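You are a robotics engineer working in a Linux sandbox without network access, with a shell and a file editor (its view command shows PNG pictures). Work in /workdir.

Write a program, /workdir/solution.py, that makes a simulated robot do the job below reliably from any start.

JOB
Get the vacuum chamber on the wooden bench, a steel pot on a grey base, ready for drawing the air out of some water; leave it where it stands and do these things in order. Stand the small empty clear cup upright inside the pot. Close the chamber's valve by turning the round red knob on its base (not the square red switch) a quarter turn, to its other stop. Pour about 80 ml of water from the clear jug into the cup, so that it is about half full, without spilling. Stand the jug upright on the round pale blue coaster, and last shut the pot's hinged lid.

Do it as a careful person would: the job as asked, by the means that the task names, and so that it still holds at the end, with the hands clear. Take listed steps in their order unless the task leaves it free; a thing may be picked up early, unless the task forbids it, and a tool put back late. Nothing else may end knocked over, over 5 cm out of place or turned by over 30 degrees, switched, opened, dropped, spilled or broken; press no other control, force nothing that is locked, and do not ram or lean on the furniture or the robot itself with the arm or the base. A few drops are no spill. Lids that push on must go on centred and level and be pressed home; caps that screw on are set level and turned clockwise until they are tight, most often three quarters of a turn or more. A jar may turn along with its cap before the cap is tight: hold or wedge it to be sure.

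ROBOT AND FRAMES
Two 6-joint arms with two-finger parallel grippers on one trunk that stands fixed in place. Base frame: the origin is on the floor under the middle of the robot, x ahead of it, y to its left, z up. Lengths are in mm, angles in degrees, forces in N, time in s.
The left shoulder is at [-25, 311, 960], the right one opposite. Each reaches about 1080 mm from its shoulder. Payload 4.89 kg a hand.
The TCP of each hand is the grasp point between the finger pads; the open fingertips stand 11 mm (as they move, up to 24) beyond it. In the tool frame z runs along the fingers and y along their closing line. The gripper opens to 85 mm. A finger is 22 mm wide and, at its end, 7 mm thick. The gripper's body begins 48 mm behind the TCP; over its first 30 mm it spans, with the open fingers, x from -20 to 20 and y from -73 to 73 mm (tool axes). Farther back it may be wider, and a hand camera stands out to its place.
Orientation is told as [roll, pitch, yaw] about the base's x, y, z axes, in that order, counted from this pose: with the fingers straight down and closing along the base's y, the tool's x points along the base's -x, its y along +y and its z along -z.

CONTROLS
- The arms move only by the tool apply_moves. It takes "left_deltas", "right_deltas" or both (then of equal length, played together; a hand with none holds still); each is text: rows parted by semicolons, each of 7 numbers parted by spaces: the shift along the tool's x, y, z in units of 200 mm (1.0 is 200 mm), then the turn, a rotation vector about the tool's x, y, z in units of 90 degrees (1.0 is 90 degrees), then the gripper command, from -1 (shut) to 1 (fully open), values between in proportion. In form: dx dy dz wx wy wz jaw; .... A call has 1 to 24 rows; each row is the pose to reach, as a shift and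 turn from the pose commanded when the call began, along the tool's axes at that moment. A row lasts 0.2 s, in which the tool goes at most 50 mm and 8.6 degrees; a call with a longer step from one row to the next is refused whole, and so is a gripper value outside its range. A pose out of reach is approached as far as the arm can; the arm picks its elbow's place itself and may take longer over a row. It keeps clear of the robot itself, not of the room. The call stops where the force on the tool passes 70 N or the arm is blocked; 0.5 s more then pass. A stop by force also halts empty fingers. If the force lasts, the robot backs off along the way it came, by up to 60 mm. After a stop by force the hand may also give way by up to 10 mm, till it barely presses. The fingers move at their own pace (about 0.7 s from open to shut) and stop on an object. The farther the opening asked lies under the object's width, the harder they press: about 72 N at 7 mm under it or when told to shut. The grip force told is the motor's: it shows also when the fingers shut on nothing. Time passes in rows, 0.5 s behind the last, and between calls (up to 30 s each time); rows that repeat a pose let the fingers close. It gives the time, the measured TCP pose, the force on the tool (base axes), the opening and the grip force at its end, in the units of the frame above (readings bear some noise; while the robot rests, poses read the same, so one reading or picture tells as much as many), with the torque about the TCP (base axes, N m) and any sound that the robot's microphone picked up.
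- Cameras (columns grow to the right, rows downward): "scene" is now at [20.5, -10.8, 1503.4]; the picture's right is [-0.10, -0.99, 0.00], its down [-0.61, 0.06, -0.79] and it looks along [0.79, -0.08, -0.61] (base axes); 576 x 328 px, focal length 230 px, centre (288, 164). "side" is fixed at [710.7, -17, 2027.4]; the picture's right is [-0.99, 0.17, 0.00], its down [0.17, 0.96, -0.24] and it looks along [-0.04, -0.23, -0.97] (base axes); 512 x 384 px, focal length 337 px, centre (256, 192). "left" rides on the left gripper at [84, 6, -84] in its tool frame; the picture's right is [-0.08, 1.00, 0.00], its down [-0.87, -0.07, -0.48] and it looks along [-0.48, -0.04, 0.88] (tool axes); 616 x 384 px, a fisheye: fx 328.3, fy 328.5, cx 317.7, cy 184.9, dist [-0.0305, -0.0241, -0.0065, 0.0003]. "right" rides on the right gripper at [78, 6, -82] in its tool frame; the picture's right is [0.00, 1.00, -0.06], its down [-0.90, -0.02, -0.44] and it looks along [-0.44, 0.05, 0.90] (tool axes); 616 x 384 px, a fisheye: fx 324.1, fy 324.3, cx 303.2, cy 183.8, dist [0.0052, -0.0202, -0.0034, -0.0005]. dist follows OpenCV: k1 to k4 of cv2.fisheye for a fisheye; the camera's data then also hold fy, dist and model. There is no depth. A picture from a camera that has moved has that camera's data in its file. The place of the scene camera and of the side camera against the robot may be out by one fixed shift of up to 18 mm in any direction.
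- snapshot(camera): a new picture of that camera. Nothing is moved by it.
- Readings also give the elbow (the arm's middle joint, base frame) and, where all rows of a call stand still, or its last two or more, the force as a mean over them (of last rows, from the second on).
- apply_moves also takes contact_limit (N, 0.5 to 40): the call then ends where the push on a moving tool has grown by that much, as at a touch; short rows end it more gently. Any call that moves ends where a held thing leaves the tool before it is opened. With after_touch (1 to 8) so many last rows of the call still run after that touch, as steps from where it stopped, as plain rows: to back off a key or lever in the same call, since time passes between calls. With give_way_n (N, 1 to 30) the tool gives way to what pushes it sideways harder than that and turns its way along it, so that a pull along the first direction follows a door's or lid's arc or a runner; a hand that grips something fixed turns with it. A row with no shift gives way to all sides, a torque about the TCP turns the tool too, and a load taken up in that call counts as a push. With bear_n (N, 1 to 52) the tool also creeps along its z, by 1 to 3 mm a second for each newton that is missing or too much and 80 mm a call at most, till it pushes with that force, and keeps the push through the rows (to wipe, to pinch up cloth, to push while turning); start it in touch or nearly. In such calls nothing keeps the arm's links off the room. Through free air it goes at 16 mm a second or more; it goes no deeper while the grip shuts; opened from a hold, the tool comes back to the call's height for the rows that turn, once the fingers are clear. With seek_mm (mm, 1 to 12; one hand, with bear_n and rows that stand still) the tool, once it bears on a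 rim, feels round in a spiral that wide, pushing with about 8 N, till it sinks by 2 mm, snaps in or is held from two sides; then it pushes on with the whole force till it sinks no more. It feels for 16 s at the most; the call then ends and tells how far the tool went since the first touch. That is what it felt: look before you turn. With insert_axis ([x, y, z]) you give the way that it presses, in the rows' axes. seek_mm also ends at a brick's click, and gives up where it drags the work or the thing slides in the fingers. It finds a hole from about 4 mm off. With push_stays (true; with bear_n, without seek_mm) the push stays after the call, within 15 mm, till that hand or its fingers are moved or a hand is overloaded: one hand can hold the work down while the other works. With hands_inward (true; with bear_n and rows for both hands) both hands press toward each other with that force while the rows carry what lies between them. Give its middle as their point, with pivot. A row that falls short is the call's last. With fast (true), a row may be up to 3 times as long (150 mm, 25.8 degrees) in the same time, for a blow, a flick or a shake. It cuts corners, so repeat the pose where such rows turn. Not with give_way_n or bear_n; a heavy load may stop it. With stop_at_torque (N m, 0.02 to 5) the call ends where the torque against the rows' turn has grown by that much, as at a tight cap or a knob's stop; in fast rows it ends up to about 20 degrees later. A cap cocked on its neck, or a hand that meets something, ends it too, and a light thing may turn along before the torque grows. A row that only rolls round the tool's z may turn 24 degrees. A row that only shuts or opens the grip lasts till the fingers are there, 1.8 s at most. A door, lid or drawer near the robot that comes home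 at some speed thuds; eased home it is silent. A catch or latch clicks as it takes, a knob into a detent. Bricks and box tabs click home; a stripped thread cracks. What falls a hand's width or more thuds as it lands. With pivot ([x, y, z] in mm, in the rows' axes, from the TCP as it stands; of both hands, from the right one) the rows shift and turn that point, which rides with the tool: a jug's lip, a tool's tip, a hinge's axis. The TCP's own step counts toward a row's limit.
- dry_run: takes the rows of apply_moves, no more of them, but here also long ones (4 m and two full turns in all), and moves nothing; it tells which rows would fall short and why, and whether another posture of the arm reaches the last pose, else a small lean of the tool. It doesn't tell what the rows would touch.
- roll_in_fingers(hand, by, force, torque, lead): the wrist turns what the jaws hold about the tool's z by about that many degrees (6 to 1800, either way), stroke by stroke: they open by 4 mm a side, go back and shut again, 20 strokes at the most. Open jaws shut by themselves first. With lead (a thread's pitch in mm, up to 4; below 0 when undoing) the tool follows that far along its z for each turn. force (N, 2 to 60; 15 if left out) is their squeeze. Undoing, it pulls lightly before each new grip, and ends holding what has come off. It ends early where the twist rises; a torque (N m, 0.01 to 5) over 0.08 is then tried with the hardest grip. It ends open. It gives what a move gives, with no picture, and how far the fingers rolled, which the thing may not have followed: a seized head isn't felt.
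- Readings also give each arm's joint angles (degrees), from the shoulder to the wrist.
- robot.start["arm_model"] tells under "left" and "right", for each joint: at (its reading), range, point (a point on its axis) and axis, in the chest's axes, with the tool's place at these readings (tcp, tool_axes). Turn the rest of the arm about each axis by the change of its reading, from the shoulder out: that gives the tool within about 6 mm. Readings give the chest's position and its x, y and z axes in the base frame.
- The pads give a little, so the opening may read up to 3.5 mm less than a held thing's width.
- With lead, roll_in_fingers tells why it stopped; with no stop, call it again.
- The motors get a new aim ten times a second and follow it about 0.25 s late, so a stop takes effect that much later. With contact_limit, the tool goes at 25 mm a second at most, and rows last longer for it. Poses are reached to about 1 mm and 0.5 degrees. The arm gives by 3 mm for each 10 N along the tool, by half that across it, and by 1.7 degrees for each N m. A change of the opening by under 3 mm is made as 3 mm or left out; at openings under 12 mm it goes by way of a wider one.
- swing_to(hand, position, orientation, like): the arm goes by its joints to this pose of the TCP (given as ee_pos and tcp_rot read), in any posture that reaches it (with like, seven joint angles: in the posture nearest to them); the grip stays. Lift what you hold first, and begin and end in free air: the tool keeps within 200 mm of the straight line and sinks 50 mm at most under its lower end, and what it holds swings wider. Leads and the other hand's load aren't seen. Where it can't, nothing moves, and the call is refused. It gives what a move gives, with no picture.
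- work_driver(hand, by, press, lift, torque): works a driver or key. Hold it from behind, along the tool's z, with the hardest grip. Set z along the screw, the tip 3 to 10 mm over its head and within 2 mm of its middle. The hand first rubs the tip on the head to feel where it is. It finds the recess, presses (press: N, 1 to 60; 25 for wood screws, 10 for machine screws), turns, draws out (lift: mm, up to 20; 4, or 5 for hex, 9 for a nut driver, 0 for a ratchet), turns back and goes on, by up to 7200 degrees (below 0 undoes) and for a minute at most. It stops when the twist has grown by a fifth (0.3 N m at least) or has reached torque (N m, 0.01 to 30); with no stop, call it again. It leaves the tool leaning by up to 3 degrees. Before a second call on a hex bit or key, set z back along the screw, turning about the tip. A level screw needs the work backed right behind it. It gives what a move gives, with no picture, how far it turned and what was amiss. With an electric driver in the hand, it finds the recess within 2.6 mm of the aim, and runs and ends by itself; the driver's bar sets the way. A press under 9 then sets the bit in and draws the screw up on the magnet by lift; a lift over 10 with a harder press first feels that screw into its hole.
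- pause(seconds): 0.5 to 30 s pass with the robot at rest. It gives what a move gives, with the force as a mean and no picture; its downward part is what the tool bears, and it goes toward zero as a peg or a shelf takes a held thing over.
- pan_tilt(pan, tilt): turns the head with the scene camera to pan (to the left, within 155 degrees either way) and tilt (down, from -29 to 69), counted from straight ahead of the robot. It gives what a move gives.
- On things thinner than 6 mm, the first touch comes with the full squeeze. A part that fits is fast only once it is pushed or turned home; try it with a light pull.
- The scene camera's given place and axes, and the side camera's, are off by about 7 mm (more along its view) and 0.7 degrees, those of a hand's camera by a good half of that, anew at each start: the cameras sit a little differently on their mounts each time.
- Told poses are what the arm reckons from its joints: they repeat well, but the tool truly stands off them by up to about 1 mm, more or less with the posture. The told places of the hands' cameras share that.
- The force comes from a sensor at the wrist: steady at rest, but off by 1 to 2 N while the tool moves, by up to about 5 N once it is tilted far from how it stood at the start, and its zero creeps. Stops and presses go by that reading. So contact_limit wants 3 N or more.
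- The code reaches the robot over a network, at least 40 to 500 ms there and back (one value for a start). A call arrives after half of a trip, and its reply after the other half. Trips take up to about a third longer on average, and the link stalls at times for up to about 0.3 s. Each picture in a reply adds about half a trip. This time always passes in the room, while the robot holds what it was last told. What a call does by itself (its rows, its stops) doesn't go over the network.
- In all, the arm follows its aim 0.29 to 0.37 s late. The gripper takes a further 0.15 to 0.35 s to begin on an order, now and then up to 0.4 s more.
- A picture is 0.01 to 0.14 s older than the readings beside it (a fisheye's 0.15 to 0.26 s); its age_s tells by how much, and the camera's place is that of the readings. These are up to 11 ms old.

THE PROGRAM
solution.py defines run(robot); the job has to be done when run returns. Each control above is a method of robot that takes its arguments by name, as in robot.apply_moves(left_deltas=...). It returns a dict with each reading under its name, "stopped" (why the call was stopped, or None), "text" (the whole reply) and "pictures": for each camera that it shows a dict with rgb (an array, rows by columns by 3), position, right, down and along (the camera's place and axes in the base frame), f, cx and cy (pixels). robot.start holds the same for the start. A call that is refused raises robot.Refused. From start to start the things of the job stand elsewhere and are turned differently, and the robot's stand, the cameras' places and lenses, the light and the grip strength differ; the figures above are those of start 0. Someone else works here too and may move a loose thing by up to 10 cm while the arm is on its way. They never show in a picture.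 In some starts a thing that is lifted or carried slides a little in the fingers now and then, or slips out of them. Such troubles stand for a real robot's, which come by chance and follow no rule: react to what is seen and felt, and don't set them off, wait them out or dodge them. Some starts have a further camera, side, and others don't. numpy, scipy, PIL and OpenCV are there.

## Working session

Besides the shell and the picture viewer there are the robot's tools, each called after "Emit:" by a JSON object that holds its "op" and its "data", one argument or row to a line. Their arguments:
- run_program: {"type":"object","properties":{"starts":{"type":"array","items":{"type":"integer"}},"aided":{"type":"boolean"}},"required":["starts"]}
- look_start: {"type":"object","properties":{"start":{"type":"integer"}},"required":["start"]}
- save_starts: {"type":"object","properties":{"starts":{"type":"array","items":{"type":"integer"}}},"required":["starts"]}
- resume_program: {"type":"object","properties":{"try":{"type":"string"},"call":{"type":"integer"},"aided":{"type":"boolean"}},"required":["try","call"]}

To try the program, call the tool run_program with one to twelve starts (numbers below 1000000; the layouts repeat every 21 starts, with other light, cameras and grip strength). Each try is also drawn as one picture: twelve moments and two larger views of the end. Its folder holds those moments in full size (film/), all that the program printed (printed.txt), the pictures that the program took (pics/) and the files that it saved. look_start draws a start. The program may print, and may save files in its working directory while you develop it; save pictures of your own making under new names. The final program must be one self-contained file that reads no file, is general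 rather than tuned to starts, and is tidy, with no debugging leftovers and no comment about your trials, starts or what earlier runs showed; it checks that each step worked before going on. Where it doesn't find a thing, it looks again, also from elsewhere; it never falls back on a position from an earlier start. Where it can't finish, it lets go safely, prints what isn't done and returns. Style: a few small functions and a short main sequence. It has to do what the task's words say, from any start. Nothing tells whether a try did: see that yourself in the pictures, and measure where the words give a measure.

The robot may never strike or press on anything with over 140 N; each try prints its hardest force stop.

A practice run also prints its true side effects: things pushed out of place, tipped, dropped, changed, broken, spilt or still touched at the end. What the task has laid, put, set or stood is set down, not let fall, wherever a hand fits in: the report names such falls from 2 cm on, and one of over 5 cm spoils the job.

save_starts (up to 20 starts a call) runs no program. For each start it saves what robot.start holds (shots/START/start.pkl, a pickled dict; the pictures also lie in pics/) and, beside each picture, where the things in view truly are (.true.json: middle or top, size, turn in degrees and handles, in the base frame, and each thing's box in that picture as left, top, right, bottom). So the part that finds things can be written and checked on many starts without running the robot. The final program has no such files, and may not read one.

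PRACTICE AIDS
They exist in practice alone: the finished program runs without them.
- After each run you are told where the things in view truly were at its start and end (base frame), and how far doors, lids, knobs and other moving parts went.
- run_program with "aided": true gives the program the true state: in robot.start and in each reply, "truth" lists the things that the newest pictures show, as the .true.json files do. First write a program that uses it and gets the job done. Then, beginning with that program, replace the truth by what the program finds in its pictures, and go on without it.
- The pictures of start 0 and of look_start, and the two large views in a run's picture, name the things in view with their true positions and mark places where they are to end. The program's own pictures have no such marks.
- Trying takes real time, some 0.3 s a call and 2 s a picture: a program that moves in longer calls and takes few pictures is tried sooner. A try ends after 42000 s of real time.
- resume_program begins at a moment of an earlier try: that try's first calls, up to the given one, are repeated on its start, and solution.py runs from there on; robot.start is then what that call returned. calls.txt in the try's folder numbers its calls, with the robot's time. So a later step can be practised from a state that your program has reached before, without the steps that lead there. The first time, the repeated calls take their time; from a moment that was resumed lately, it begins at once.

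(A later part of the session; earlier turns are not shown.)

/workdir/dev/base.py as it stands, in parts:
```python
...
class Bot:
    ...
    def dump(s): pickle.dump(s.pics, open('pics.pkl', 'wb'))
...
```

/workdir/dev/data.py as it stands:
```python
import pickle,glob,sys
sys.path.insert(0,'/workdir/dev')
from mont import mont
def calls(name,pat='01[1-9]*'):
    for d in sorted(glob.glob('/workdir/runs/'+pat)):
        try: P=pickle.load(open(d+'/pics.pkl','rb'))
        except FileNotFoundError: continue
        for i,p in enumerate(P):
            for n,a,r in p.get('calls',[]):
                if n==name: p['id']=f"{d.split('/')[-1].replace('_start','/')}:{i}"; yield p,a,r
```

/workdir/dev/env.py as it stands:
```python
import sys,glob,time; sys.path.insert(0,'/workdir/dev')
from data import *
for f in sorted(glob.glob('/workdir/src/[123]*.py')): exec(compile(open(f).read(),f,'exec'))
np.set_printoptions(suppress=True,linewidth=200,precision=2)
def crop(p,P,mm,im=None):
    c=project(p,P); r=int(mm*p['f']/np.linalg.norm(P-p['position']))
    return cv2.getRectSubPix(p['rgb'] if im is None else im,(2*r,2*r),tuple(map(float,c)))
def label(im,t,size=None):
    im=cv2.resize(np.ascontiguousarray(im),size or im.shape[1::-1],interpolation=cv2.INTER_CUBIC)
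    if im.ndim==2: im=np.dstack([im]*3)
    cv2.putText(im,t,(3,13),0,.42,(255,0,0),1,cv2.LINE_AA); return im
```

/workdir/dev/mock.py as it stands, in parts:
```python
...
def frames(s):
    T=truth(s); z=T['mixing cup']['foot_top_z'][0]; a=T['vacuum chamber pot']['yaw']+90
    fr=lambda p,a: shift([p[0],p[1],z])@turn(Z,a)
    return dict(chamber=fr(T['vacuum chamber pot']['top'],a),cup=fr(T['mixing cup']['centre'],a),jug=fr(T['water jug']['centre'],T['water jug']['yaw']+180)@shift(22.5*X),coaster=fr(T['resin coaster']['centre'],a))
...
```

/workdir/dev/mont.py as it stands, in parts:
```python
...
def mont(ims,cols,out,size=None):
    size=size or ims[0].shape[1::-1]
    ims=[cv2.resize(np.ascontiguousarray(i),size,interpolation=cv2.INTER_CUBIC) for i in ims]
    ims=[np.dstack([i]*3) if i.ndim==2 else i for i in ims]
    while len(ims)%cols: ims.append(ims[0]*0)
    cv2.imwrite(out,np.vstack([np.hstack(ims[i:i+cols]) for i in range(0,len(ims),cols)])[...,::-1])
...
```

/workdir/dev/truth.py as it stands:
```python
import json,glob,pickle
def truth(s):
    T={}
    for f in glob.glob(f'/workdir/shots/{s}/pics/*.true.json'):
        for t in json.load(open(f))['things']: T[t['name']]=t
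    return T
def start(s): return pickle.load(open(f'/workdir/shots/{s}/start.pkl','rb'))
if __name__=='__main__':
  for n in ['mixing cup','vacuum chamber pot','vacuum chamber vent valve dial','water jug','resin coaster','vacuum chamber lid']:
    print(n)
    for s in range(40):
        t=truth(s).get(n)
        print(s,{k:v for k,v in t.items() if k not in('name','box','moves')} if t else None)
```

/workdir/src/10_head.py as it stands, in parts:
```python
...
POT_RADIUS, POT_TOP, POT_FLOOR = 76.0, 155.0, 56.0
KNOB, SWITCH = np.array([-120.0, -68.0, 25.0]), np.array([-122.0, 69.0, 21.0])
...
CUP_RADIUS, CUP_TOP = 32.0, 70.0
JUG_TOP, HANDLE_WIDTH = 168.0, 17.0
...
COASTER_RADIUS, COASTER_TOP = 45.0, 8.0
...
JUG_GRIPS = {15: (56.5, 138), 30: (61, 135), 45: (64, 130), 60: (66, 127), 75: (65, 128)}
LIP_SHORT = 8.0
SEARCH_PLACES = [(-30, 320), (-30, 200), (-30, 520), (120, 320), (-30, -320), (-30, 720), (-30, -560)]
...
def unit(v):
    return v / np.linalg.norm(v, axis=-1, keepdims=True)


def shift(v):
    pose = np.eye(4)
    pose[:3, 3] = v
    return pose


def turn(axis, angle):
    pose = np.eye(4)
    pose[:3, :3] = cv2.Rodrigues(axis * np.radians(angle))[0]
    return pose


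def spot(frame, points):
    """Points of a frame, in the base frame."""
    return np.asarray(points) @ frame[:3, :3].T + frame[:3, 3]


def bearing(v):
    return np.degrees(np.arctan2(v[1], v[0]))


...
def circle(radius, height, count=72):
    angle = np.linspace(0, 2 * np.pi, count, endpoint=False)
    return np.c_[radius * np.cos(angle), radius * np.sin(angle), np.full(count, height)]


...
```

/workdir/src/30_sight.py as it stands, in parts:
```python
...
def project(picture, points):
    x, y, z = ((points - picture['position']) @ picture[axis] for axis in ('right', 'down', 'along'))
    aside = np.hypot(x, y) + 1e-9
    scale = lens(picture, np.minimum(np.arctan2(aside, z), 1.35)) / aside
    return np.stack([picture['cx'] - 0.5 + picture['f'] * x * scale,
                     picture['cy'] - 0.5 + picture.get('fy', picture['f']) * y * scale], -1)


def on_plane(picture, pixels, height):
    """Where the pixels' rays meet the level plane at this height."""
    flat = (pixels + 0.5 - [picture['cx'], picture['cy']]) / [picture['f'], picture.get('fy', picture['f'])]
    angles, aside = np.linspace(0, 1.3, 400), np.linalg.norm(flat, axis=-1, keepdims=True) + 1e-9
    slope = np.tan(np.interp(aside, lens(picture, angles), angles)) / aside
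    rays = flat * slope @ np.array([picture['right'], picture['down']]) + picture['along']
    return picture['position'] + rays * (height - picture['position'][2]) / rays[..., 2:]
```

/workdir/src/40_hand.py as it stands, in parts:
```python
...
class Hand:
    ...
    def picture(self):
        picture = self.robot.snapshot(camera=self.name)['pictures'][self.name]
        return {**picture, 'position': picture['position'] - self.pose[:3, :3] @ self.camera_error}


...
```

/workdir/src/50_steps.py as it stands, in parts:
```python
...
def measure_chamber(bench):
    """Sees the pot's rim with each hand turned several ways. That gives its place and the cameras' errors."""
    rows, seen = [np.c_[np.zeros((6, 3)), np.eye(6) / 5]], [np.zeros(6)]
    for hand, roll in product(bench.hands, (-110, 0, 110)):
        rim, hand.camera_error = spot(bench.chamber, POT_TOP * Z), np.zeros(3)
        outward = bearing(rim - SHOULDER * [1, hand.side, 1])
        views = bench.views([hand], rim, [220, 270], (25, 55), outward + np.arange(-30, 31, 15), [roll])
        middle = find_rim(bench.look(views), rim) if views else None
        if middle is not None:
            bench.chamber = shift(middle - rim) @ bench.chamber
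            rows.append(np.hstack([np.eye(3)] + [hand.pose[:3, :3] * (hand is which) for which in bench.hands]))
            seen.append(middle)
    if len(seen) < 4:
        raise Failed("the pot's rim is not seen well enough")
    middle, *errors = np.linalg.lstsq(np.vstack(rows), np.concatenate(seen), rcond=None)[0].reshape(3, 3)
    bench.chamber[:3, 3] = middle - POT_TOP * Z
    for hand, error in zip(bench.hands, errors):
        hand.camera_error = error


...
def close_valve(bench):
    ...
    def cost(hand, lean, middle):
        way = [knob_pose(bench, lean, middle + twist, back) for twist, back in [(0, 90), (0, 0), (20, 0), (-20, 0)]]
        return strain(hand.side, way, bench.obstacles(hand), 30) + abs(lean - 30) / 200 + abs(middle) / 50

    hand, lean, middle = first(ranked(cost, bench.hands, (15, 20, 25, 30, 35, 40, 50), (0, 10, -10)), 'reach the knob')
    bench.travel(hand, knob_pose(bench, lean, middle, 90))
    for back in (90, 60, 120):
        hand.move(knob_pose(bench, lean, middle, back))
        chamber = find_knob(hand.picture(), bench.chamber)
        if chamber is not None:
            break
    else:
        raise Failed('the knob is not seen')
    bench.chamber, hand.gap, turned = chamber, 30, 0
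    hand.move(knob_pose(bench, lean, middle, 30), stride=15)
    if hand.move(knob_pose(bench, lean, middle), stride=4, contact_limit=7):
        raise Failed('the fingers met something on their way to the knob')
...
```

View /workdir/dev/a.png

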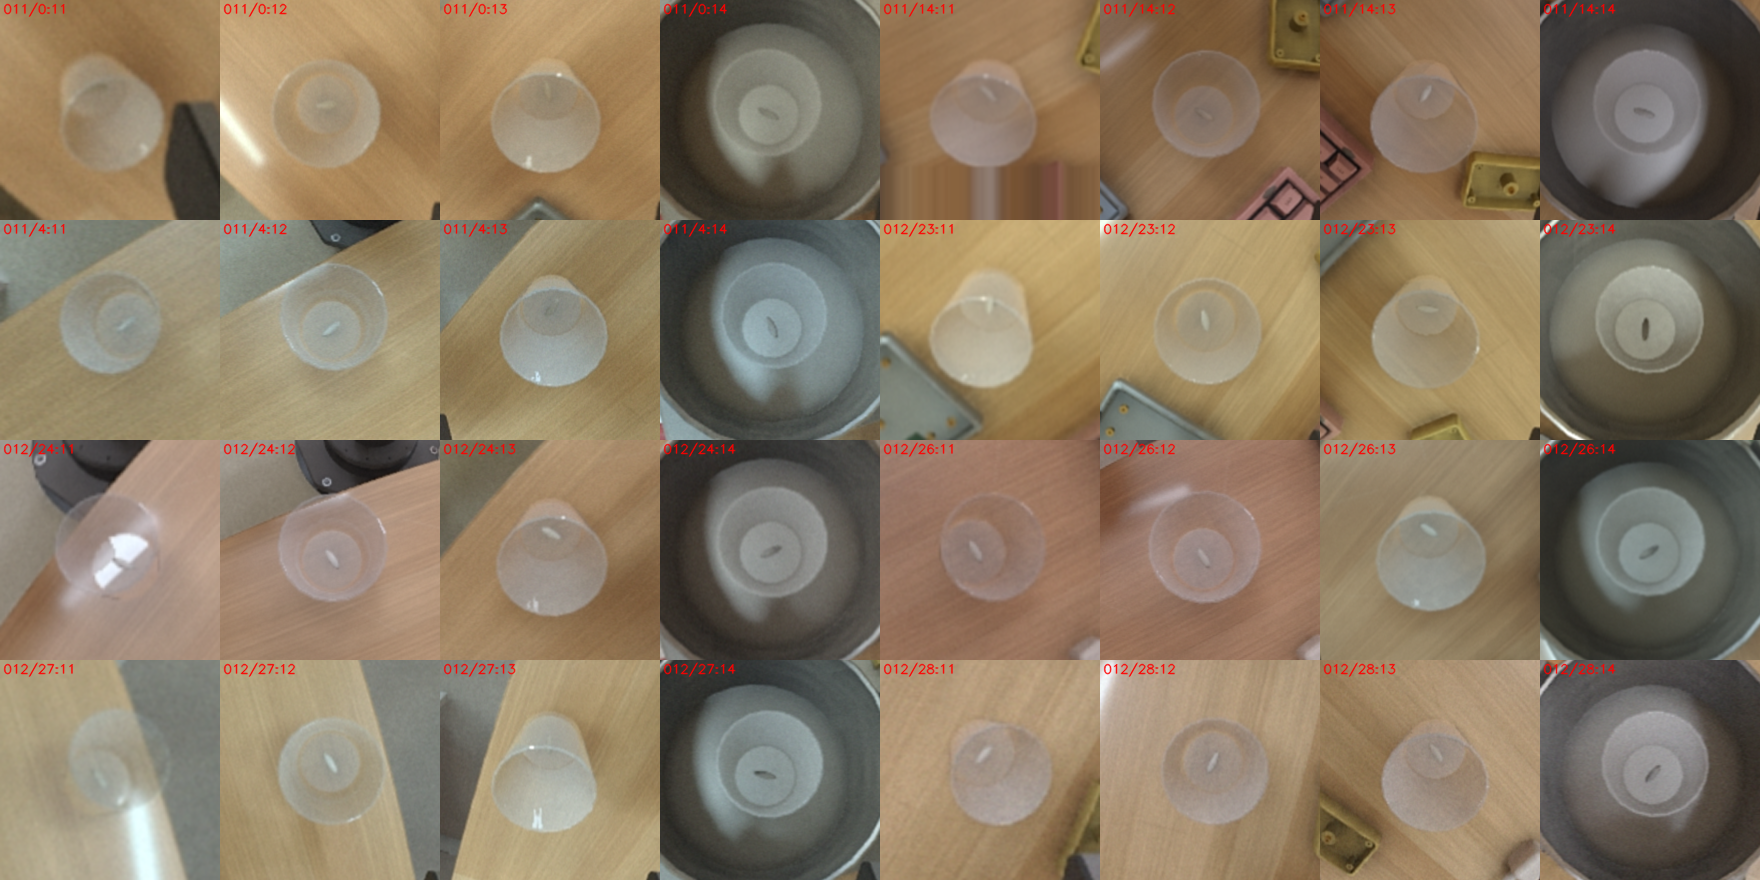

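```bash
cd /workdir && python3 - <<'E'
exec(open('dev/env.py').read())
L=list(calls('find_jug'))
print(len(L))
L=[x for x in L if x[0]['id'].split(':')[1] in('7','8','18','21') and x[0]['id'].split(':')[0][4:] in ('0','4','23','24','26','27')]
ims=[label(crop(p,spot(p['true']['jug'],140*Z-10*X),85),p['id'],(300,300)) for p,a,r in L]
mont(ims,6,'dev/a.png')
E
```

```text
106
```

View /workdir/dev/a.png

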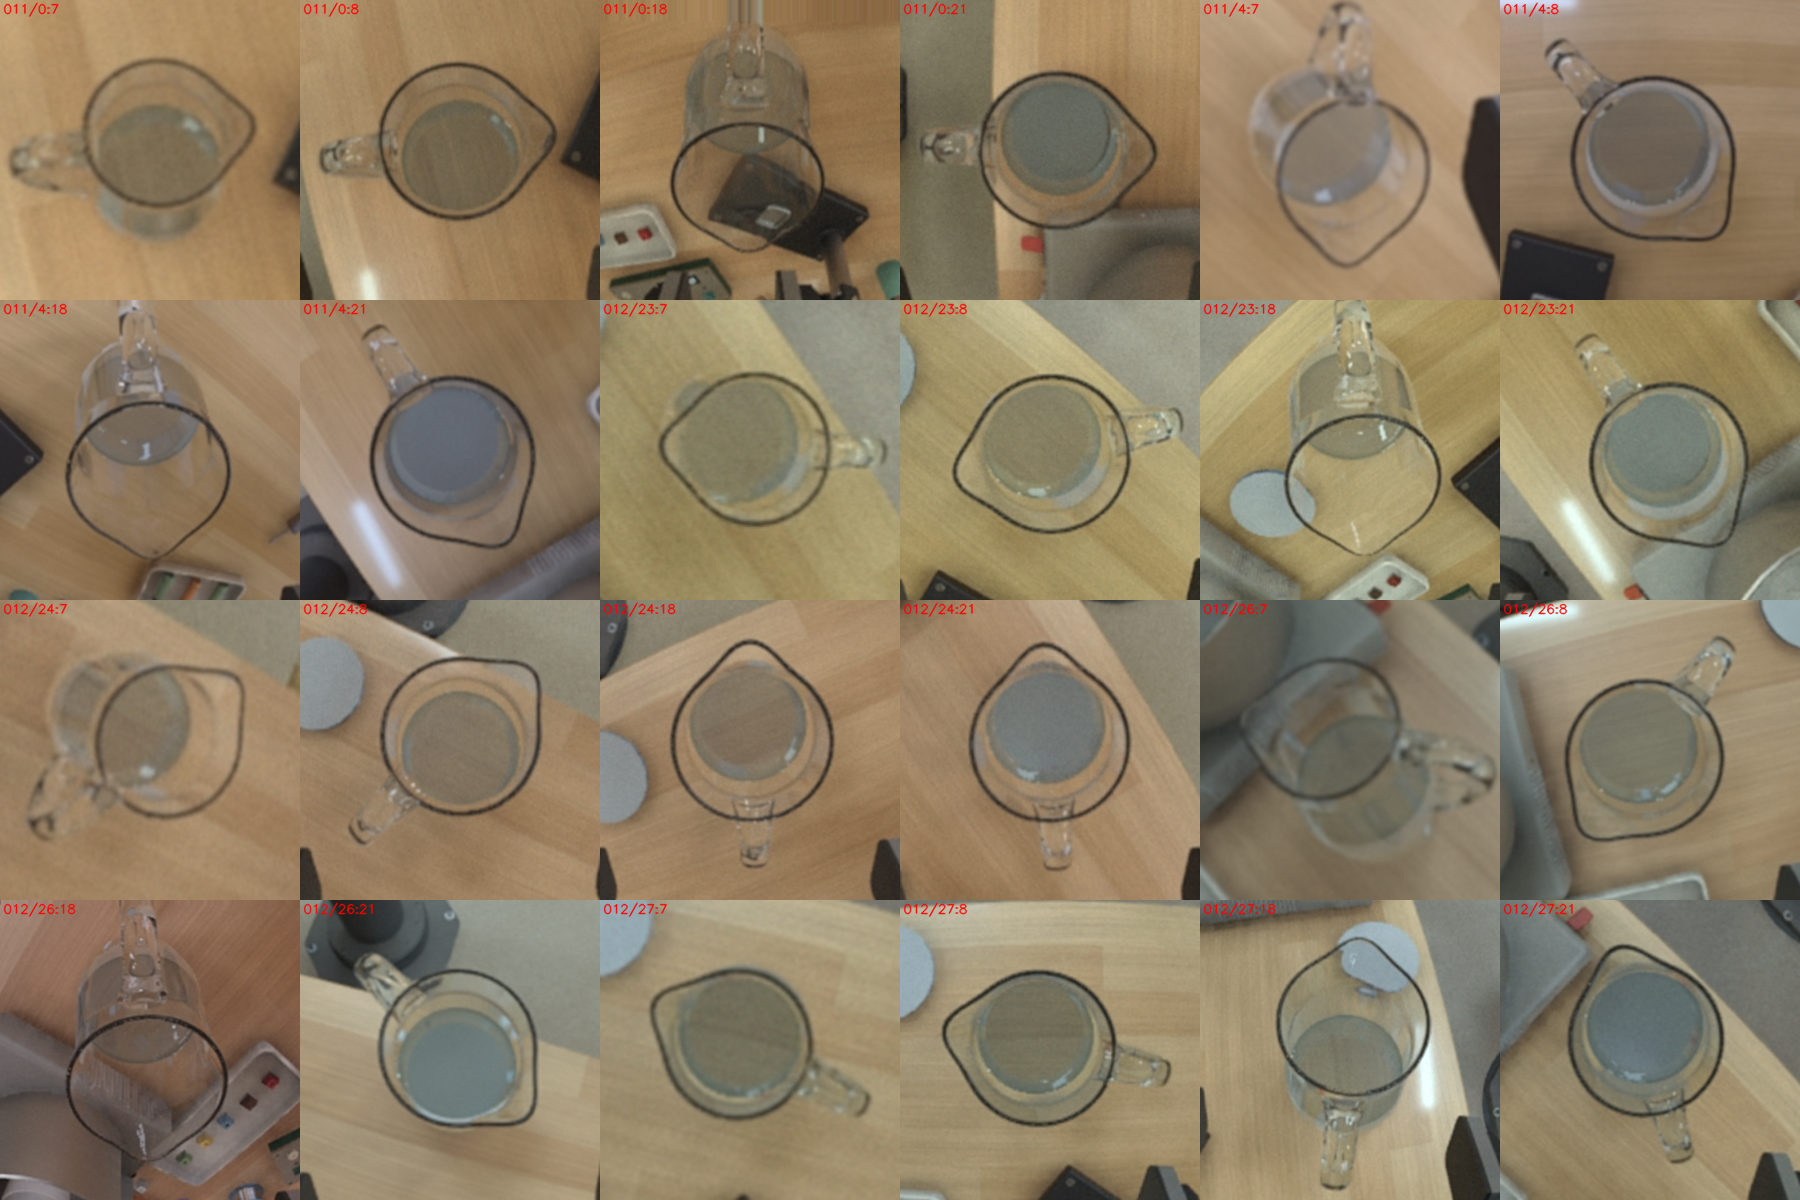

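```bash
cd /workdir && cat >> src/30_sight.py <<'E'


def colours(picture, points):
    """The logarithms of red, green and blue where a grid of points falls in the picture; NaN outside it."""
    pixels = project(picture, points).astype(np.float32)
    image = cv2.GaussianBlur(np.log(picture['rgb'] + np.float32(12)), (0, 0), 0.6)
    return cv2.remap(image, pixels, None, cv2.INTER_LINEAR, borderValue=[np.nan] * 3)


@dataclass
class Outline:
    """A level loop on a thing, and how it shows: as a step down in a tone on the way out, or as a dip in it."""
    points: np.ndarray
    tone: tuple
    clear: float
    dip: bool = False

    @property
    def normals(self):
        return unit(np.cross(np.roll(self.points, -1, 0) - np.roll(self.points, 1, 0), Z))

    def contrast(self, inside, on, outside):
        return np.nan_to_num(np.minimum(inside, outside) - on if self.dip else inside - outside) / self.clear

    def across(self, picture, frame, offsets):
        """Points at these offsets from each point of the loop, and the contrast that each of them shows."""
        width = 1.6 * np.linalg.norm(spot(frame, self.points[0]) - picture['position']) / picture['f'] + self.dip
        rows = [spot(frame, self.points[:, None] + np.add(offsets, more)[:, None] * self.normals[:, None])
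                for more in (-width, 0, width)]
        return rows[1], self.contrast(*np.split(colours(picture, np.vstack(rows)) @ self.tone, 3))

    def match(self, picture, frame, play=0.5):
        """The share of the loop that the picture shows at this frame."""
        return np.clip(self.across(picture, frame, np.linspace(-play, play, 5))[1].max(1), 0, 1).mean()

    def candidates(self, picture, frame, reach, count=4):
        """The frames within reach, on the same level, where the picture is most like the loop's round part."""
        radius, cell = np.median(np.hypot(*self.points[:, :2].T)), 1.25
        margin, size = int(radius / cell) + 4, 2 * int(reach / cell) + 1
        ticks = (np.arange(size + 2 * margin) - size // 2 - margin) * cell
        grid = np.stack(np.meshgrid(ticks, ticks, self.points[:1, 2], indexing='ij'), -1)[:, :, 0]
        plan, score = colours(picture, spot(frame, grid)) @ np.float32(self.tone), 0
        for way in circle(1, 0, 48)[:, :2]:
            corners = [np.rint(margin + way * (radius / cell + more)).astype(int) for more in (-2.4, 0, 2.4)]
            score += np.clip(self.contrast(*[plan[i:i + size, j:j + size] for i, j in corners]), -0.5, 1.5)
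        peaks = np.argwhere((score == maximum_filter(score, 21)) & (score > 0))
        peaks = sorted(peaks, key=lambda peak: -score[tuple(peak)])[:count]
        return [frame @ shift([*(peak - size // 2) * cell, 0]) for peak in peaks]

    def fit(self, picture, frame, leeway, spans=(6, 3, 1.5)):
        """Moves the frame until the loop lies on its picture. leeway: its likely shifts and turns, by its own axes."""
        def moved(change):
            return frame @ shift(middle + change[:3] * leeway[:3]) @ turn(change[3:] * leeway[3:], 1) @ shift(-middle)

        def misfit(change):
            off = project(picture, spot(moved(change), self.points)) - seen
            return np.r_[weights * (off[:, 0] * along[:, 1] - off[:, 1] * along[:, 0]), change]

        middle, change = self.points[0] * Z, np.zeros(6)
        for span in spans:
            points, contrast = self.across(picture, moved(change), np.linspace(-span, span, 41))
            pixels, weights = project(picture, points), np.clip(contrast.max(1), 0, 1)
            seen = pixels[np.arange(len(pixels)), contrast.argmax(1)]
            along = unit(np.roll(pixels[:, 20], -1, 0) - np.roll(pixels[:, 20], 1, 0))
            change = least_squares(misfit, change, loss='cauchy', f_scale=span / 3).x
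        return moved(change)
E
python3 - <<'E'
exec(open('dev/env.py').read())
L=[x for x in calls('find_jug') if x[1][1]==130]
O=Outline(circle(38.5,168),(1,0,0),0.15,True)
R=[]
for p,a,r in L:
    T=p['true']['jug']
    sl=np.degrees(np.arccos(unit(p['position']-spot(T,168*Z))[2]))
    F=O.fit(p,T,[20,20,0,0,0,0])
    off=np.linspace(-4,16,201); pts,c=O.across(p,F,off)
    if sl<20: R.append(38.5+off[c.argmax(1)])
R=np.array(R); m=np.median(R,0); print(len(R)); print(m); print((m+np.roll(m[::-1],1))[:37]/2); print(np.median(np.abs(R-m),0))
E
```

```text
46
[50.3  49.25 47.05 44.6  42.6  40.95 40.15 39.45 39.25 39.05 39.   38.95 38.85 38.8  38.8  38.7  38.6  38.6  38.6  38.6  38.5  38.5  38.5  38.5  38.5  38.5  38.5  38.5  38.6  38.6  38.6  38.7  38.7
 38.5  38.3  38.5  38.5  38.5  38.4  38.5  38.8  38.9  38.8  38.9  39.05 39.05 39.25 39.3  39.4  39.45 39.5  39.6  39.8  39.85 39.9  39.85 39.85 39.8  39.75 39.8  39.   39.6  39.75 40.   40.15 40.5
 41.2  42.1  43.75 45.75 48.2  49.9 ]
[50.3  49.58 47.62 45.17 43.17 41.53 40.68 39.98 39.7  39.52 39.38 39.27 38.92 39.3  39.27 39.25 39.23 39.23 39.25 39.22 39.15 39.05 39.   38.98 38.95 38.9  38.88 38.77 38.83 38.75 38.7  38.8  38.75
 38.5  38.35 38.5  38.5 ]
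[1.5  1.6  1.35 1.1  1.05 0.95 1.15 1.   1.   0.9  0.95 0.65 0.55 0.55 0.45 0.5  0.5  0.35 0.25 0.2  0.2  0.2  0.15 0.2  0.2  0.2  0.15 0.1  0.15 0.1  0.1  0.2  0.2  0.2  0.2  0.1  0.2  0.2  0.2
 0.2  0.3  0.35 0.3  0.4  0.55 0.55 0.7  0.8  0.8  0.9  0.9  1.   1.15 1.25 1.25 1.15 1.1  1.2  1.2  1.4  1.25 1.2  1.35 1.55 1.35 1.4  1.5  1.6  1.65 1.7  1.9  1.55]
```

```bash
cd /workdir && cat >> src/30_sight.py <<'E'

    def find(self, picture, frame, reach, leeway, angles=(0,), needed=0.55):
        """The frame near this one at which the loop shows best, if it shows well enough anywhere."""
        def match(frame):
            return self.match(picture, frame)

        frames = [self.fit(picture, max((place @ turn(Z, angle) for angle in angles),
                                        key=lambda turned: self.match(picture, turned, 2)), leeway)
                  for place in self.candidates(picture, frame, reach)]
        return max((frame for frame in frames if match(frame) > needed), key=match, default=None)


POT_RIM = Outline(circle(73.5, POT_TOP), (0, -1, 0), 0.25)
CUP_RIM = Outline(circle(CUP_RADIUS, CUP_TOP), (0, 0, 1), 0.08)
JUG_RIM = Outline(circle(38.9 + 11.2 * np.exp(-(np.fft.fftfreq(72, 1 / 360) / 19.5) ** 2), JUG_TOP), (0.5, 0.5, 0), 0.2, True)
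COASTER_EDGE = Outline(circle(COASTER_RADIUS, COASTER_TOP), (-0.5, 0, 1), 0.25)
E
python3 - <<'E'
exec(open('dev/env.py').read())
import itertools
rng=np.random.default_rng(0)
for k,g in itertools.groupby(calls('find_rim'),lambda x:x[0]['id'].split(':')[0]):
    out=[];rows, seen = [np.c_[np.zeros((6, 3)), np.eye(6) / 5]], [np.zeros(6)]
    t=time.time()
    for p,a,r in g:
        T=p['true']['chamber']; G=T@shift(rng.normal(0,[20,20,10]))
        F=POT_RIM.find(p,G,90,[30,30,30,0,0,0],needed=0)
        out.append(round(POT_RIM.match(p,F),2))
        rows.append(np.hstack([np.eye(3)]+[p['pose'][p['cam']][:3,:3]*(p['cam']==h) for h in('left','right')])); seen.append((F-T)[:3,3])
    A,b=np.vstack(rows),np.concatenate(seen); x=np.linalg.lstsq(A,b,rcond=None)[0]
    print(k,np.array(out),x,'res',np.abs(A@x-b)[6:].max().round(1),round(time.time()-t,1))
E
```

```text
011/0 [1.   1.   1.   1.   0.98 1.  ] [-0.8   0.57 -4.63 -1.04 -3.15  1.42  2.36 -2.33 -4.71] res 0.7 0.9
011/14 [1.   1.   0.98 1.   0.97 0.99] [-0.51 -0.98 -3.67  2.95  0.72 -1.92  2.57 -3.83 -3.43] res 0.5 0.8
011/4 [1.   1.   1.   0.42 0.92 1.  ] [ -0.48  -0.04  -6.62   8.08  -3.12 -15.02   8.08   4.31 -11.67] res 14.7 0.7
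012/22 [1.   0.99 0.66 1.   0.98 1.  ] [ 0.72  0.71 -4.45  2.26  4.06 -7.29  0.69  0.2  -2.37] res 5.2 0.7
012/23 [0.54 1.   1.   0.97 0.94 0.42] [  0.41  -0.82  -5.72   5.1    4.95 -11.48   5.3   -2.7  -11.37] res 12.2 0.7
012/24 [0.99 1.   1.   0.98 0.91 0.99] [-0.51 -0.13 -3.68  4.87  0.25 -7.59  0.25  0.36 -5.08] res 1.1 0.9
012/26 [0.99 1.   1.   0.99 0.92 1.  ] [ -1.09   0.08  -3.94   5.76  -0.06  -6.05   4.38  -4.29 -11.81] res 0.6 0.7
012/27 [1.   1.   0.98 1.   0.96 0.99] [-0.84 -1.24 -4.56  2.4  -0.72 -2.06  1.9   0.65 -5.32] res 0.7 0.9
012/28 [1.   1.   1.   1.   0.94 1.  ] [-0.21  0.46 -4.47  2.52 -1.59 -9.16  2.96  2.5  -2.07] res 1.0 0.6
012/29 [1.   1.   0.98 0.99 0.92 1.  ] [  0.11  -0.3   -3.75   2.4    0.77 -11.01   1.54  -2.72  -0.35] res 0.5 0.7
012/31 [1.   1.   1.   0.97 0.94 1.  ] [-0.56  0.48 -4.17  0.28 -2.43 -0.53  6.04  1.85 -5.74] res 0.5 0.7
012/32 [0.98 1.   0.93 1.   0.99 1.  ] [ -0.04   0.35  -4.94  13.62   4.47 -13.47   1.25  -4.57  -9.28] res 1.0 0.6
012/33 [1.   1.   0.92 1.   0.99 1.  ] [ -1.28   0.6   -3.87   1.77   2.9   -7.9    9.42   1.69 -10.22] res 0.7 0.6
```

```bash
cd /workdir && python3 - <<'E'
exec(open('dev/env.py').read())
L=list(calls('find_rim')); ims=[]
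for p,a,r in L[0:3]+L[48:51]:
    T=p['true']['chamber']; F=POT_RIM.find(p,T,90,[30,30,30,0,0,0],needed=0)
    F=shift(F[:3,3])@turn(Z,bearing(p['position']-F[:3,3]))
    P=np.stack([circle(r,155,720) for r in np.arange(82,66,-.125)])
    im=cv2.remap(p['rgb'],project(p,spot(F,P)).astype(np.float32),None,cv2.INTER_CUBIC)
    im[68,::10]=(255,0,0); ims.append(label(im,p['id']+' slant %d'%np.degrees(np.arccos(unit(p['position']-spot(T,155*Z))[2]))))
mont(ims,2,'dev/a.png')
print(L[0][0]['truth']['vacuum chamber pot'],L[0][0]['truth'].keys())
E
```

```text
{'name': 'vacuum chamber pot', 'top': [780.0, -223.0, 858.0], 'size': [120.0, 120.0], 'yaw': -91.0} dict_keys(['mixing cup', 'vacuum chamber pot', 'vacuum chamber vent valve dial', 'water jug', 'resin coaster', 'vacuum chamber lid', 'vacuum chamber', 'vacuum chamber pump switch', 'switch tray', 'vacuum chamber cord', 'circuit board', 'silicone solder mat', 'vacuum chamber plug', 'switch opener lever', 'solder wire reel', 'brass tip cleaner wool', 'keyboard switch'])
```

View /workdir/dev/a.png

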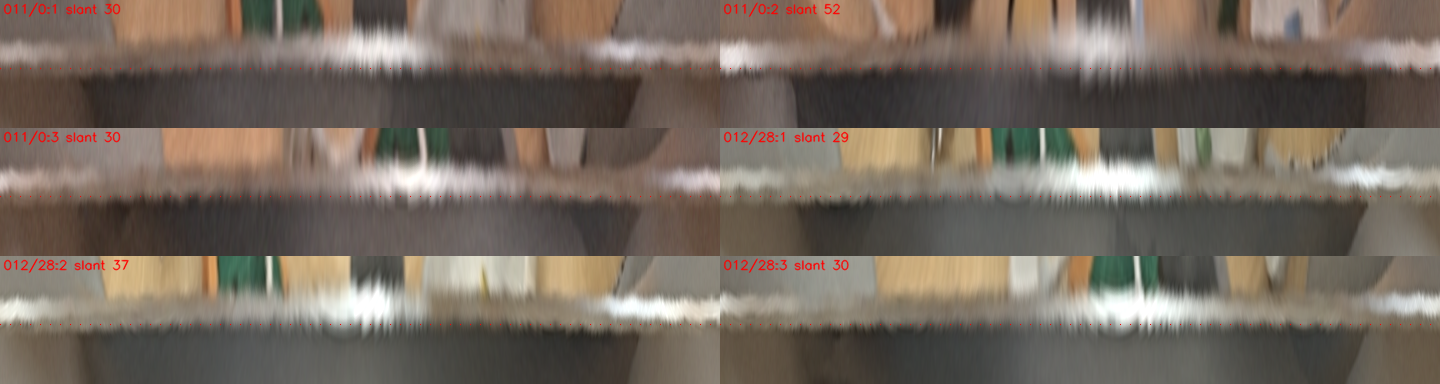

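```bash
cd /workdir && sed -i 's/spans=(6, 3, 1.5)/spans=(8, 5, 3, 1.5)/; s/circle(73.5, POT_TOP)/circle(75.9, 151)/' src/30_sight.py && cat > dev/cal.py <<'E'
exec(open('/workdir/dev/env.py').read())
import itertools
rng=np.random.default_rng(0); XS={}
for k,g in itertools.groupby(calls('find_rim','01[12]*'),lambda x:x[0]['id'].split(':')[0]):
    out=[];rows, seen = [np.c_[np.zeros((6, 3)), np.eye(6) / 8]], [np.zeros(6)]
    t=time.time()
    for p,a,r in g:
        T=p['true']['chamber']; G=T@shift(rng.normal(0,[20,20,10]))
        F=POT_RIM.find(p,G,90,[30,30,30,0,0,0],needed=0)
        out.append(round(POT_RIM.match(p,F),2))
        rows.append(np.hstack([np.eye(3)]+[p['pose'][p['cam']][:3,:3]*(p['cam']==h) for h in('left','right')])); seen.append((F-T)[:3,3])
    A,b=np.vstack(rows),np.concatenate(seen); x=np.linalg.lstsq(A,b,rcond=None)[0]; XS[k]=x
    print(k,np.array(out),x,'res',np.abs(A@x-b)[6:].max().round(1),round(time.time()-t,1))
print(np.mean(list(XS.values()),0),np.std(list(XS.values()),0)); pickle.dump(XS,open('/workdir/dev/cal.pkl','wb'))
E
python3 dev/cal.py
```

```text
011/0 [1.   1.   1.   1.   0.98 1.  ] [-0.44  0.59 -1.54 -3.77 -3.31  7.33  0.04 -2.3   0.85] res 0.7 1.0
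011/14 [1.   1.   0.98 1.   0.97 0.99] [-0.36 -1.01 -0.23  0.43  0.9   4.2   0.06 -3.67  2.47] res 0.5 1.0
011/4 [1.   1.   1.   0.41 0.92 1.  ] [  2.65  -0.78  -4.52   7.1   -3.17 -11.56   9.77   4.3   -5.57] res 13.8 0.8
012/22 [1.   0.99 1.   1.   0.97 1.  ] [-0.02  0.6  -1.79 -2.36  3.68  0.63 -2.12  0.27  3.33] res 0.3 0.8
012/23 [0.99 1.   1.   0.97 0.94 0.44] [ 1.08 -1.05 -4.43  2.72  6.22 -5.88  2.81 -2.25 -7.72] res 12.9 0.8
012/24 [0.99 1.   1.   0.98 0.91 0.99] [-0.11 -0.08 -0.81  2.49  0.33 -2.23 -2.12  0.65  0.25] res 0.9 1.1
012/26 [0.99 1.   1.   0.99 0.92 1.  ] [-0.68  0.11 -1.18  3.4   0.04 -0.76  2.21 -4.06 -6.99] res 0.4 0.9
012/27 [1.   1.   0.98 1.   0.96 0.99] [-0.47 -0.92 -1.75  0.09 -0.69  3.45 -1.03  0.97  0.77] res 0.5 1.0
012/28 [1.   1.   1.   1.   0.94 1.  ] [ 0.28  0.5  -1.65  0.17 -1.71 -3.94  0.61  2.75  3.36] res 1.0 0.8
012/29 [1.   1.   0.98 0.99 0.92 1.  ] [ 0.34 -0.28 -0.57  0.04  0.77 -5.59 -1.06 -2.43  5.46] res 0.6 0.7
012/31 [1.   1.   1.   0.97 0.94 1.  ] [-0.25  0.57 -1.08 -2.11 -2.32  5.35  3.77  2.03 -0.17] res 0.5 0.8
012/32 [0.98 1.   0.93 1.   0.99 1.  ] [ 0.72  0.58 -2.69 11.94  4.64 -9.11 -1.25 -4.54 -4.77] res 0.7 0.8
012/33 [1.   1.   0.92 1.   0.99 1.  ] [-0.74  0.68 -1.29 -0.28  3.09 -3.37  7.32  2.23 -5.46] res 0.5 0.8
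[ 0.16 -0.04 -1.81  1.53  0.65 -1.65  1.46 -0.47 -1.09] [0.89 0.66 1.28 4.04 2.89 5.49 3.52 2.78 4.26]
```

```bash
cd /workdir && sed -i 's/circle(75.9, 151)/circle(76.3, 152.2)/' src/30_sight.py && cat >> dev/env.py <<'E'
from truth import truth,start
def frames(s):
    T=truth(s); z=T['mixing cup']['foot_top_z'][0]; a=T['vacuum chamber pot']['yaw']+90
    fr=lambda p,a: shift([p[0],p[1],z])@turn(Z,a)
    return dict(chamber=fr(T['vacuum chamber pot']['top'],a),cup=fr(T['mixing cup']['centre'],a),jug=fr(T['water jug']['centre'],T['water jug']['yaw']+180)@shift(22.5*X),coaster=fr(T['resin coaster']['centre'],a))
E
python3 - <<'E'
exec(open('dev/env.py').read())
ims=[label(crop(start(s)['pictures']['scene'],spot(frames(s)['chamber'],60*Z),230),str(s),(200,200)) for s in range(24)]
mont(ims,8,'dev/a.png')
E
```

```text
(no output)
```

View /workdir/dev/a.png

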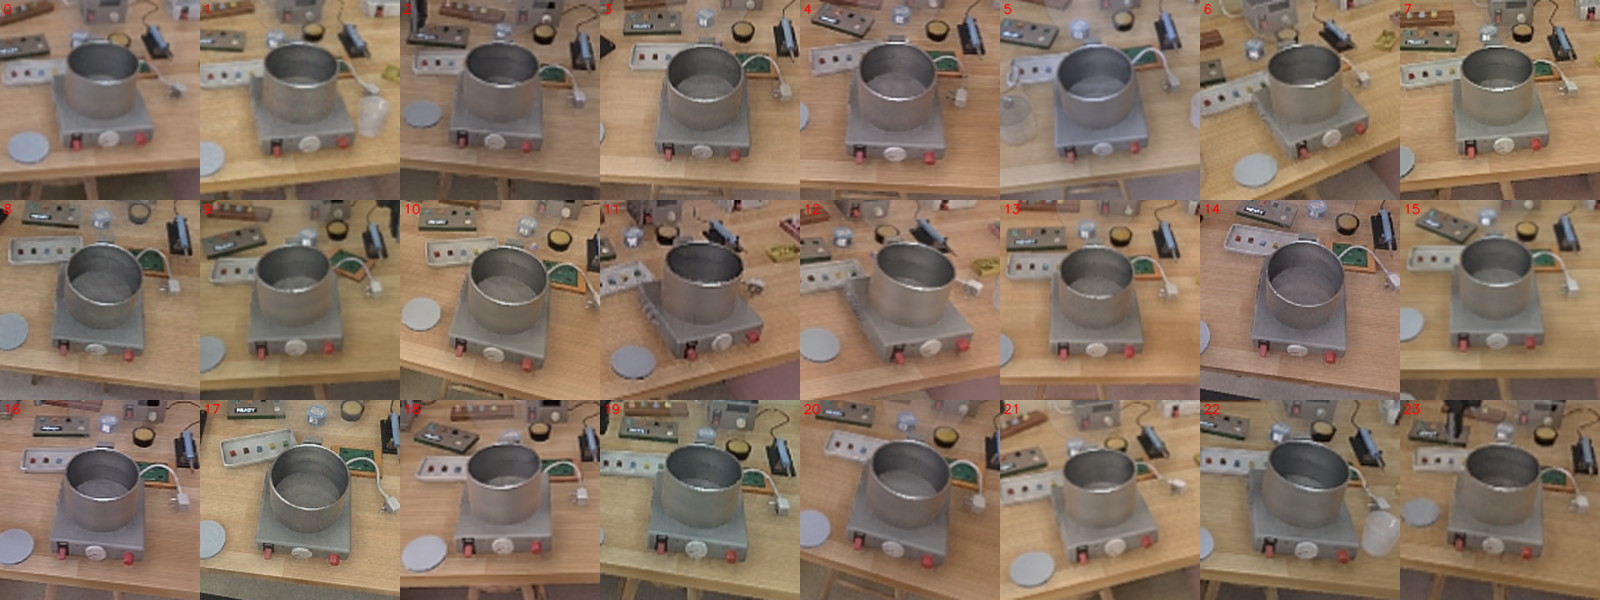

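```bash
cd /workdir && cat >> src/30_sight.py <<'E'


def red_spots(picture, height):
    """The middles of the red patches in the picture, taken to lie at this height, and the patches' widths."""
    redness = cv2.GaussianBlur(np.log(picture['rgb'] + 25.0) @ [1, -1.7, 0.7], (0, 0), 0.8)
    _, _, sizes, middles = cv2.connectedComponentsWithStats(np.uint8(redness > np.median(redness) + 0.22))
    places = on_plane(picture, middles[1:], height)
    return zip(places, np.sqrt(sizes[1:, 4]) * np.linalg.norm(places - picture['position'], axis=1) / picture['f'])


def find_chamber(picture):
    """Looks for two red spots, as far apart as knob and switch, with a pale gauge between and a grey body behind."""
    def likeness(frame):
        gauge, base, rim, bench = colours(picture, spot(frame, [
            circle(4, 25, 12) - 112 * X, circle(88, 50, 12), circle(55, POT_TOP, 12),
            np.linspace([-150, -100, 0], [-150, 100, 0], 12)]))
        greyer = (np.median(bench, axis=0) - np.r_[base, rim]) @ [1, 0, -1]
        return np.nan_to_num(np.clip(greyer / 0.25, 0, 1).mean() * np.clip((gauge.mean() - base.mean()) / 0.1, 0.5, 1))

    spots = [place for place, width in red_spots(picture, USUAL_BENCH + KNOB[2]) if 6 < width < 40]
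    frames = [shift(knob) @ turn(Z, bearing(switch - knob) - bearing(SWITCH - KNOB)) @ shift(-KNOB)
              for knob, switch in product(spots, spots) if 118 < np.linalg.norm(switch - knob) < 156]
    return max((frame for frame in frames if likeness(frame) > 0.75), key=likeness, default=None)


def find_knob(picture, chamber):
    """The chamber's frame, turned so that the knob lies where it is seen."""
    for place, width in red_spots(picture, chamber[2, 3] + KNOB[2]):
        place = spot(np.linalg.inv(chamber), place)
        if 14 < width < 30 and np.linalg.norm(place - KNOB) < 40 and abs(np.linalg.norm(place) - np.linalg.norm(KNOB)) < 7:
            return chamber @ turn(Z, bearing(place) - bearing(KNOB))
E
sed -i 's/^LIP_SHORT = 8.0/LIP_SHORT = 8.0\nUSUAL_BENCH = 800.0  # only aims the first close look, which measures the height/' src/10_head.py
python3 - <<'E'
exec(open('dev/env.py').read())
src=open('src/30_sight.py').read().replace("return max((frame for frame in frames if likeness","print(len(spots),np.sort([likeness(f) for f in frames])[::-1][:3],end=' ');return max((frame for frame in frames if likeness")
exec(src)
for s in range(40):
    F=find_chamber(start(s)['pictures']['scene']); T=frames(s)['chamber']
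    print(s,None if F is None else np.r_[(F-T)[:3,3],bearing(F[:,0])-bearing(T[:,0])].round(0))
XS=pickle.load(open('dev/cal.pkl','rb'))
for p,a,r in calls('find_knob'):
    x=XS[p['id'].split(':')[0]]; p['position']=p['position']-p['pose'][p['cam']][:3,:3]@(x[3:6] if p['cam']=='left' else x[6:])
    T=shift(x[:3])@p['true']['chamber']
    print(p['id'],[(spot(np.linalg.inv(T),q).round(1),round(w)) for q,w in red_spots(p,T[2,3]+25) if w>8], spot(np.linalg.inv(p['true']['chamber']),p['truth']['vacuum chamber vent valve dial']['centre']))
E
```

```text
10 [0.99 0.25] 0 [25. -5. -2.  1.]
11 [1.   0.32] 1 [21. -3. -9.  1.]
15 [0.96 0.23 0.19] 2 [18.  6. -3.  1.]
15 [0.99 0.02] 3 [ 2. -9.  8.  1.]
10 [1.   0.05] 4 [10.  8. -6. -1.]
4 [0.98 0.04] 5 [11.  2. -9. -0.]
13 [0.99 0.31] 6 [ 13. -11.   1.  -1.]
16 [0.97 0.25] 7 [ 2.  7.  5. -0.]
12 [1.   0.38 0.18] 8 [ 9.  1.  5. -1.]
10 [0.98 0.11] 9 [13. 12. -3.  1.]
16 [1.   0.19 0.11] 10 [-3. -8.  9.  1.]
9 [0.98 0.08] 11 [16.  5. -4.  1.]
11 [0.97 0.07] 12 [  3. -10.   9.  -1.]
8 [1.   0.05] 13 [ 0. 13.  7.  0.]
18 [1.   0.58 0.35] 14 [15. -3.  5. -1.]
5 [0.98 0.16] 15 [26. 31. -8.  1.]
14 [0.95 0.39 0.32] 16 [-1. -1.  0.  1.]
18 [1.   0.7  0.69] 17 [ -0. -15.   9.   1.]
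13 [0.98 0.13] 18 [ 18. -12.  -6.  -1.]
7 [0.96 0.36] 19 [ 9.  3. -8.  1.]
11 [1.   0.45 0.27] 20 [19. -7. -6.  0.]
15 [0.99 0.21] 21 [ 1. -2. -2. -0.]
15 [1.   0.22 0.16] 22 [17. -7. -9. -1.]
8 [0.97 0.19] 23 [12.  2. -3. -0.]
10 [0.99 0.23 0.12] 24 [ 7. 10.  8. -1.]
6 [0.99 0.  ] 25 [  3. -10.  -6.   0.]
20 [0.99 0.04 0.  ] 26 [ 8. -7. -9.  0.]
5 [0.99 0.14] 27 [12. 11.  1. -1.]
13 [0.99 0.14] 28 [ 9. -7.  5. -0.]
8 [1.   0.14] 29 [-2. -2.  5. -0.]
12 [0.99 0.12] 30 [ 7. -7. -3. -2.]
15 [0.96 0.29 0.18] 31 [-15.   5.   9.   1.]
11 [0.97 0.07] 32 [-2. 12. -4. -0.]
12 [0.98 0.18] 33 [-13.  10.   9.   1.]
10 [0.99 0.27 0.15] 34 [-1. 17.  7.  1.]
16 [1.   0.74 0.37] 35 [11. -9.  5. -1.]
14 [0.95 0.52 0.5 ] 36 [15. 22. -8.  1.]
17 [0.97 0.32 0.2 ] 37 [7. 7. 0. 0.]
6 [1.   0.25] 38 [15.  8.  9.  0.]
10 [0.98 0.12] 39 [25. -5. -6.  1.]
011/0:15 [(array([-122.1,   67.8,   25. ]), 19), (array([-115.7,  -68.4,   25. ]), 23), (array([125. , 169.4,  25. ]), 11), (array([ 179. , -393.4,   25. ]), 11), (array([ 368.6, -342.4,   25. ]), 19), (array([-882.3, -614.6,   25. ]), 17)] [-119.83  -68.1    25.  ]
011/14:15 [(array([-116.8,  -68.1,   25. ]), 23), (array([-122.8,   67.8,   25. ]), 18), (array([ 151.2, -457.7,   25. ]), 51)] [-120.44  -67.84   25.  ]
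011/4:15 [(array([-121.4,   70.4,   25. ]), 18), (array([-114.3,  -66. ,   25. ]), 23), (array([233.2, 512.6,  25. ]), 22), (array([  584. , -1233.4,    25. ]), 76)] [-120.64  -67.41   25.  ]
012/22:18 [(array([-124. ,   67.1,   25. ]), 17), (array([-116.9,  -67. ,   25. ]), 23), (array([ 285.5, -848.1,   25. ]), 8), (array([ 341.2, -907.2,   25. ]), 20), (array([  799.1, -1546. ,    25. ]), 21), (array([  616.9, -1260.2,    25. ]), 8), (array([  786.1, -1474.1,    25. ]), 13), (array([ 1682.9, -2700.1,    25. ]), 46)] [-120.41  -66.84   25.  ]
012/23:15 [(array([-120.5,   69.6,   25. ]), 17), (array([-114.2,  -66.7,   25. ]), 23), (array([253.2, 529.4,  25. ]), 16), (array([  486.3, -1082.1,    25. ]), 59), (array([ 5872.9, -8306.8,    25. ]), 54), (array([ 946.6, -125.7,   25. ]), 22), (array([ 936. , -172.5,   25. ]), 15), (array([-757.2, -594.2,   25. ]), 15)] [-120.41  -66.84   25.  ]
012/24:15 [(array([-123.2,   67.3,   25. ]), 18), (array([-115.1,  -67.8,   25. ]), 24), (array([ 194.1, -555.9,   25. ]), 67), (array([202.8, 458.5,  25. ]), 8)] [-120.44  -67.84   25.  ]
012/26:15 [(array([-123.2,   67.9,   25. ]), 16), (array([-116.2,  -67.4,   25. ]), 22), (array([127.6, 170.3,  25. ]), 10), (array([ 1711.5, -2760.3,    25. ]), 20)] [-120.55  -67.76   25.  ]
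012/27:15 [(array([-122.9,   68.7,   25. ]), 18), (array([-116.7,  -67.7,   25. ]), 23), (array([136.2, 177.5,  25. ]), 11), (array([ 154.7, -385.9,   25. ]), 17)] [-120.1   -67.18   25.  ]
012/28:15 [(array([-123.4,   68. ,   25. ]), 18), (array([-116.3,  -67.7,   25. ]), 23), (array([235.5, 506.5,  25. ]), 21), (array([136. , 181.8,  25. ]), 9), (array([ 126.2, -548.6,   25. ]), 9), (array([ 123.7, -515.4,   25. ]), 8), (array([ 127.2, -458.3,   25. ]), 18), (array([  419.3, -1006.9,    25. ]), 49), (array([ 152.6, -402.8,   25. ]), 26), (array([ 1639.3, -2618.9,    25. ]), 65)] [-119.66  -66.83   25.  ]
012/29:15 [(array([-115.2,  -68.1,   25. ]), 22), (array([-122.5,   67.7,   25. ]), 17), (array([ 361.1, -925.1,   25. ]), 67), (array([ 142.8, -434.2,   25. ]), 39), (array([ 184.8, -473.8,   25. ]), 10), (array([122.3, 193.2,  25. ]), 8)] [-119.75  -67.85   25.  ]
012/31:15 [(array([-115.8,  -67.7,   25. ]), 23), (array([-125.3,   66.7,   25. ]), 17), (array([ 384.7, -946.1,   25. ]), 28), (array([  824.2, -1527.6,    25. ]), 15), (array([ 1760.8, -2751. ,    25. ]), 65), (array([111.6, 178.6,  25. ]), 9)] [-119.44  -67.87   25.  ]
012/32:15 [(array([-124.5,   67.2,   25. ]), 18), (array([-115. ,  -67.6,   25. ]), 23), (array([223. , 489.3,  25. ]), 24), (array([ 139. , -634.9,   25. ]), 15), (array([ 146.6, -505.9,   25. ]), 35), (array([  568.8, -1193.8,    25. ]), 90), (array([130.4, 181.7,  25. ]), 10), (array([ 190.6, -412.7,   25. ]), 33), (array([ 209.7, -473.6,   25. ]), 10), (array([ 419.8, -354.7,   25. ]), 13), (array([-800.1, -524.4,   25. ]), 28)] [-119.69  -67.97   25.  ]
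012/33:15 [(array([-115.5,  -68.7,   25. ]), 23), (array([-123.5,   67.4,   25. ]), 18), (array([ 278.7, -799.3,   25. ]), 11), (array([231.2, 508.9,  25. ]), 13), (array([ 1024.5, -1777.1,    25. ]), 55)] [-120.06  -67.16   25.  ]
```

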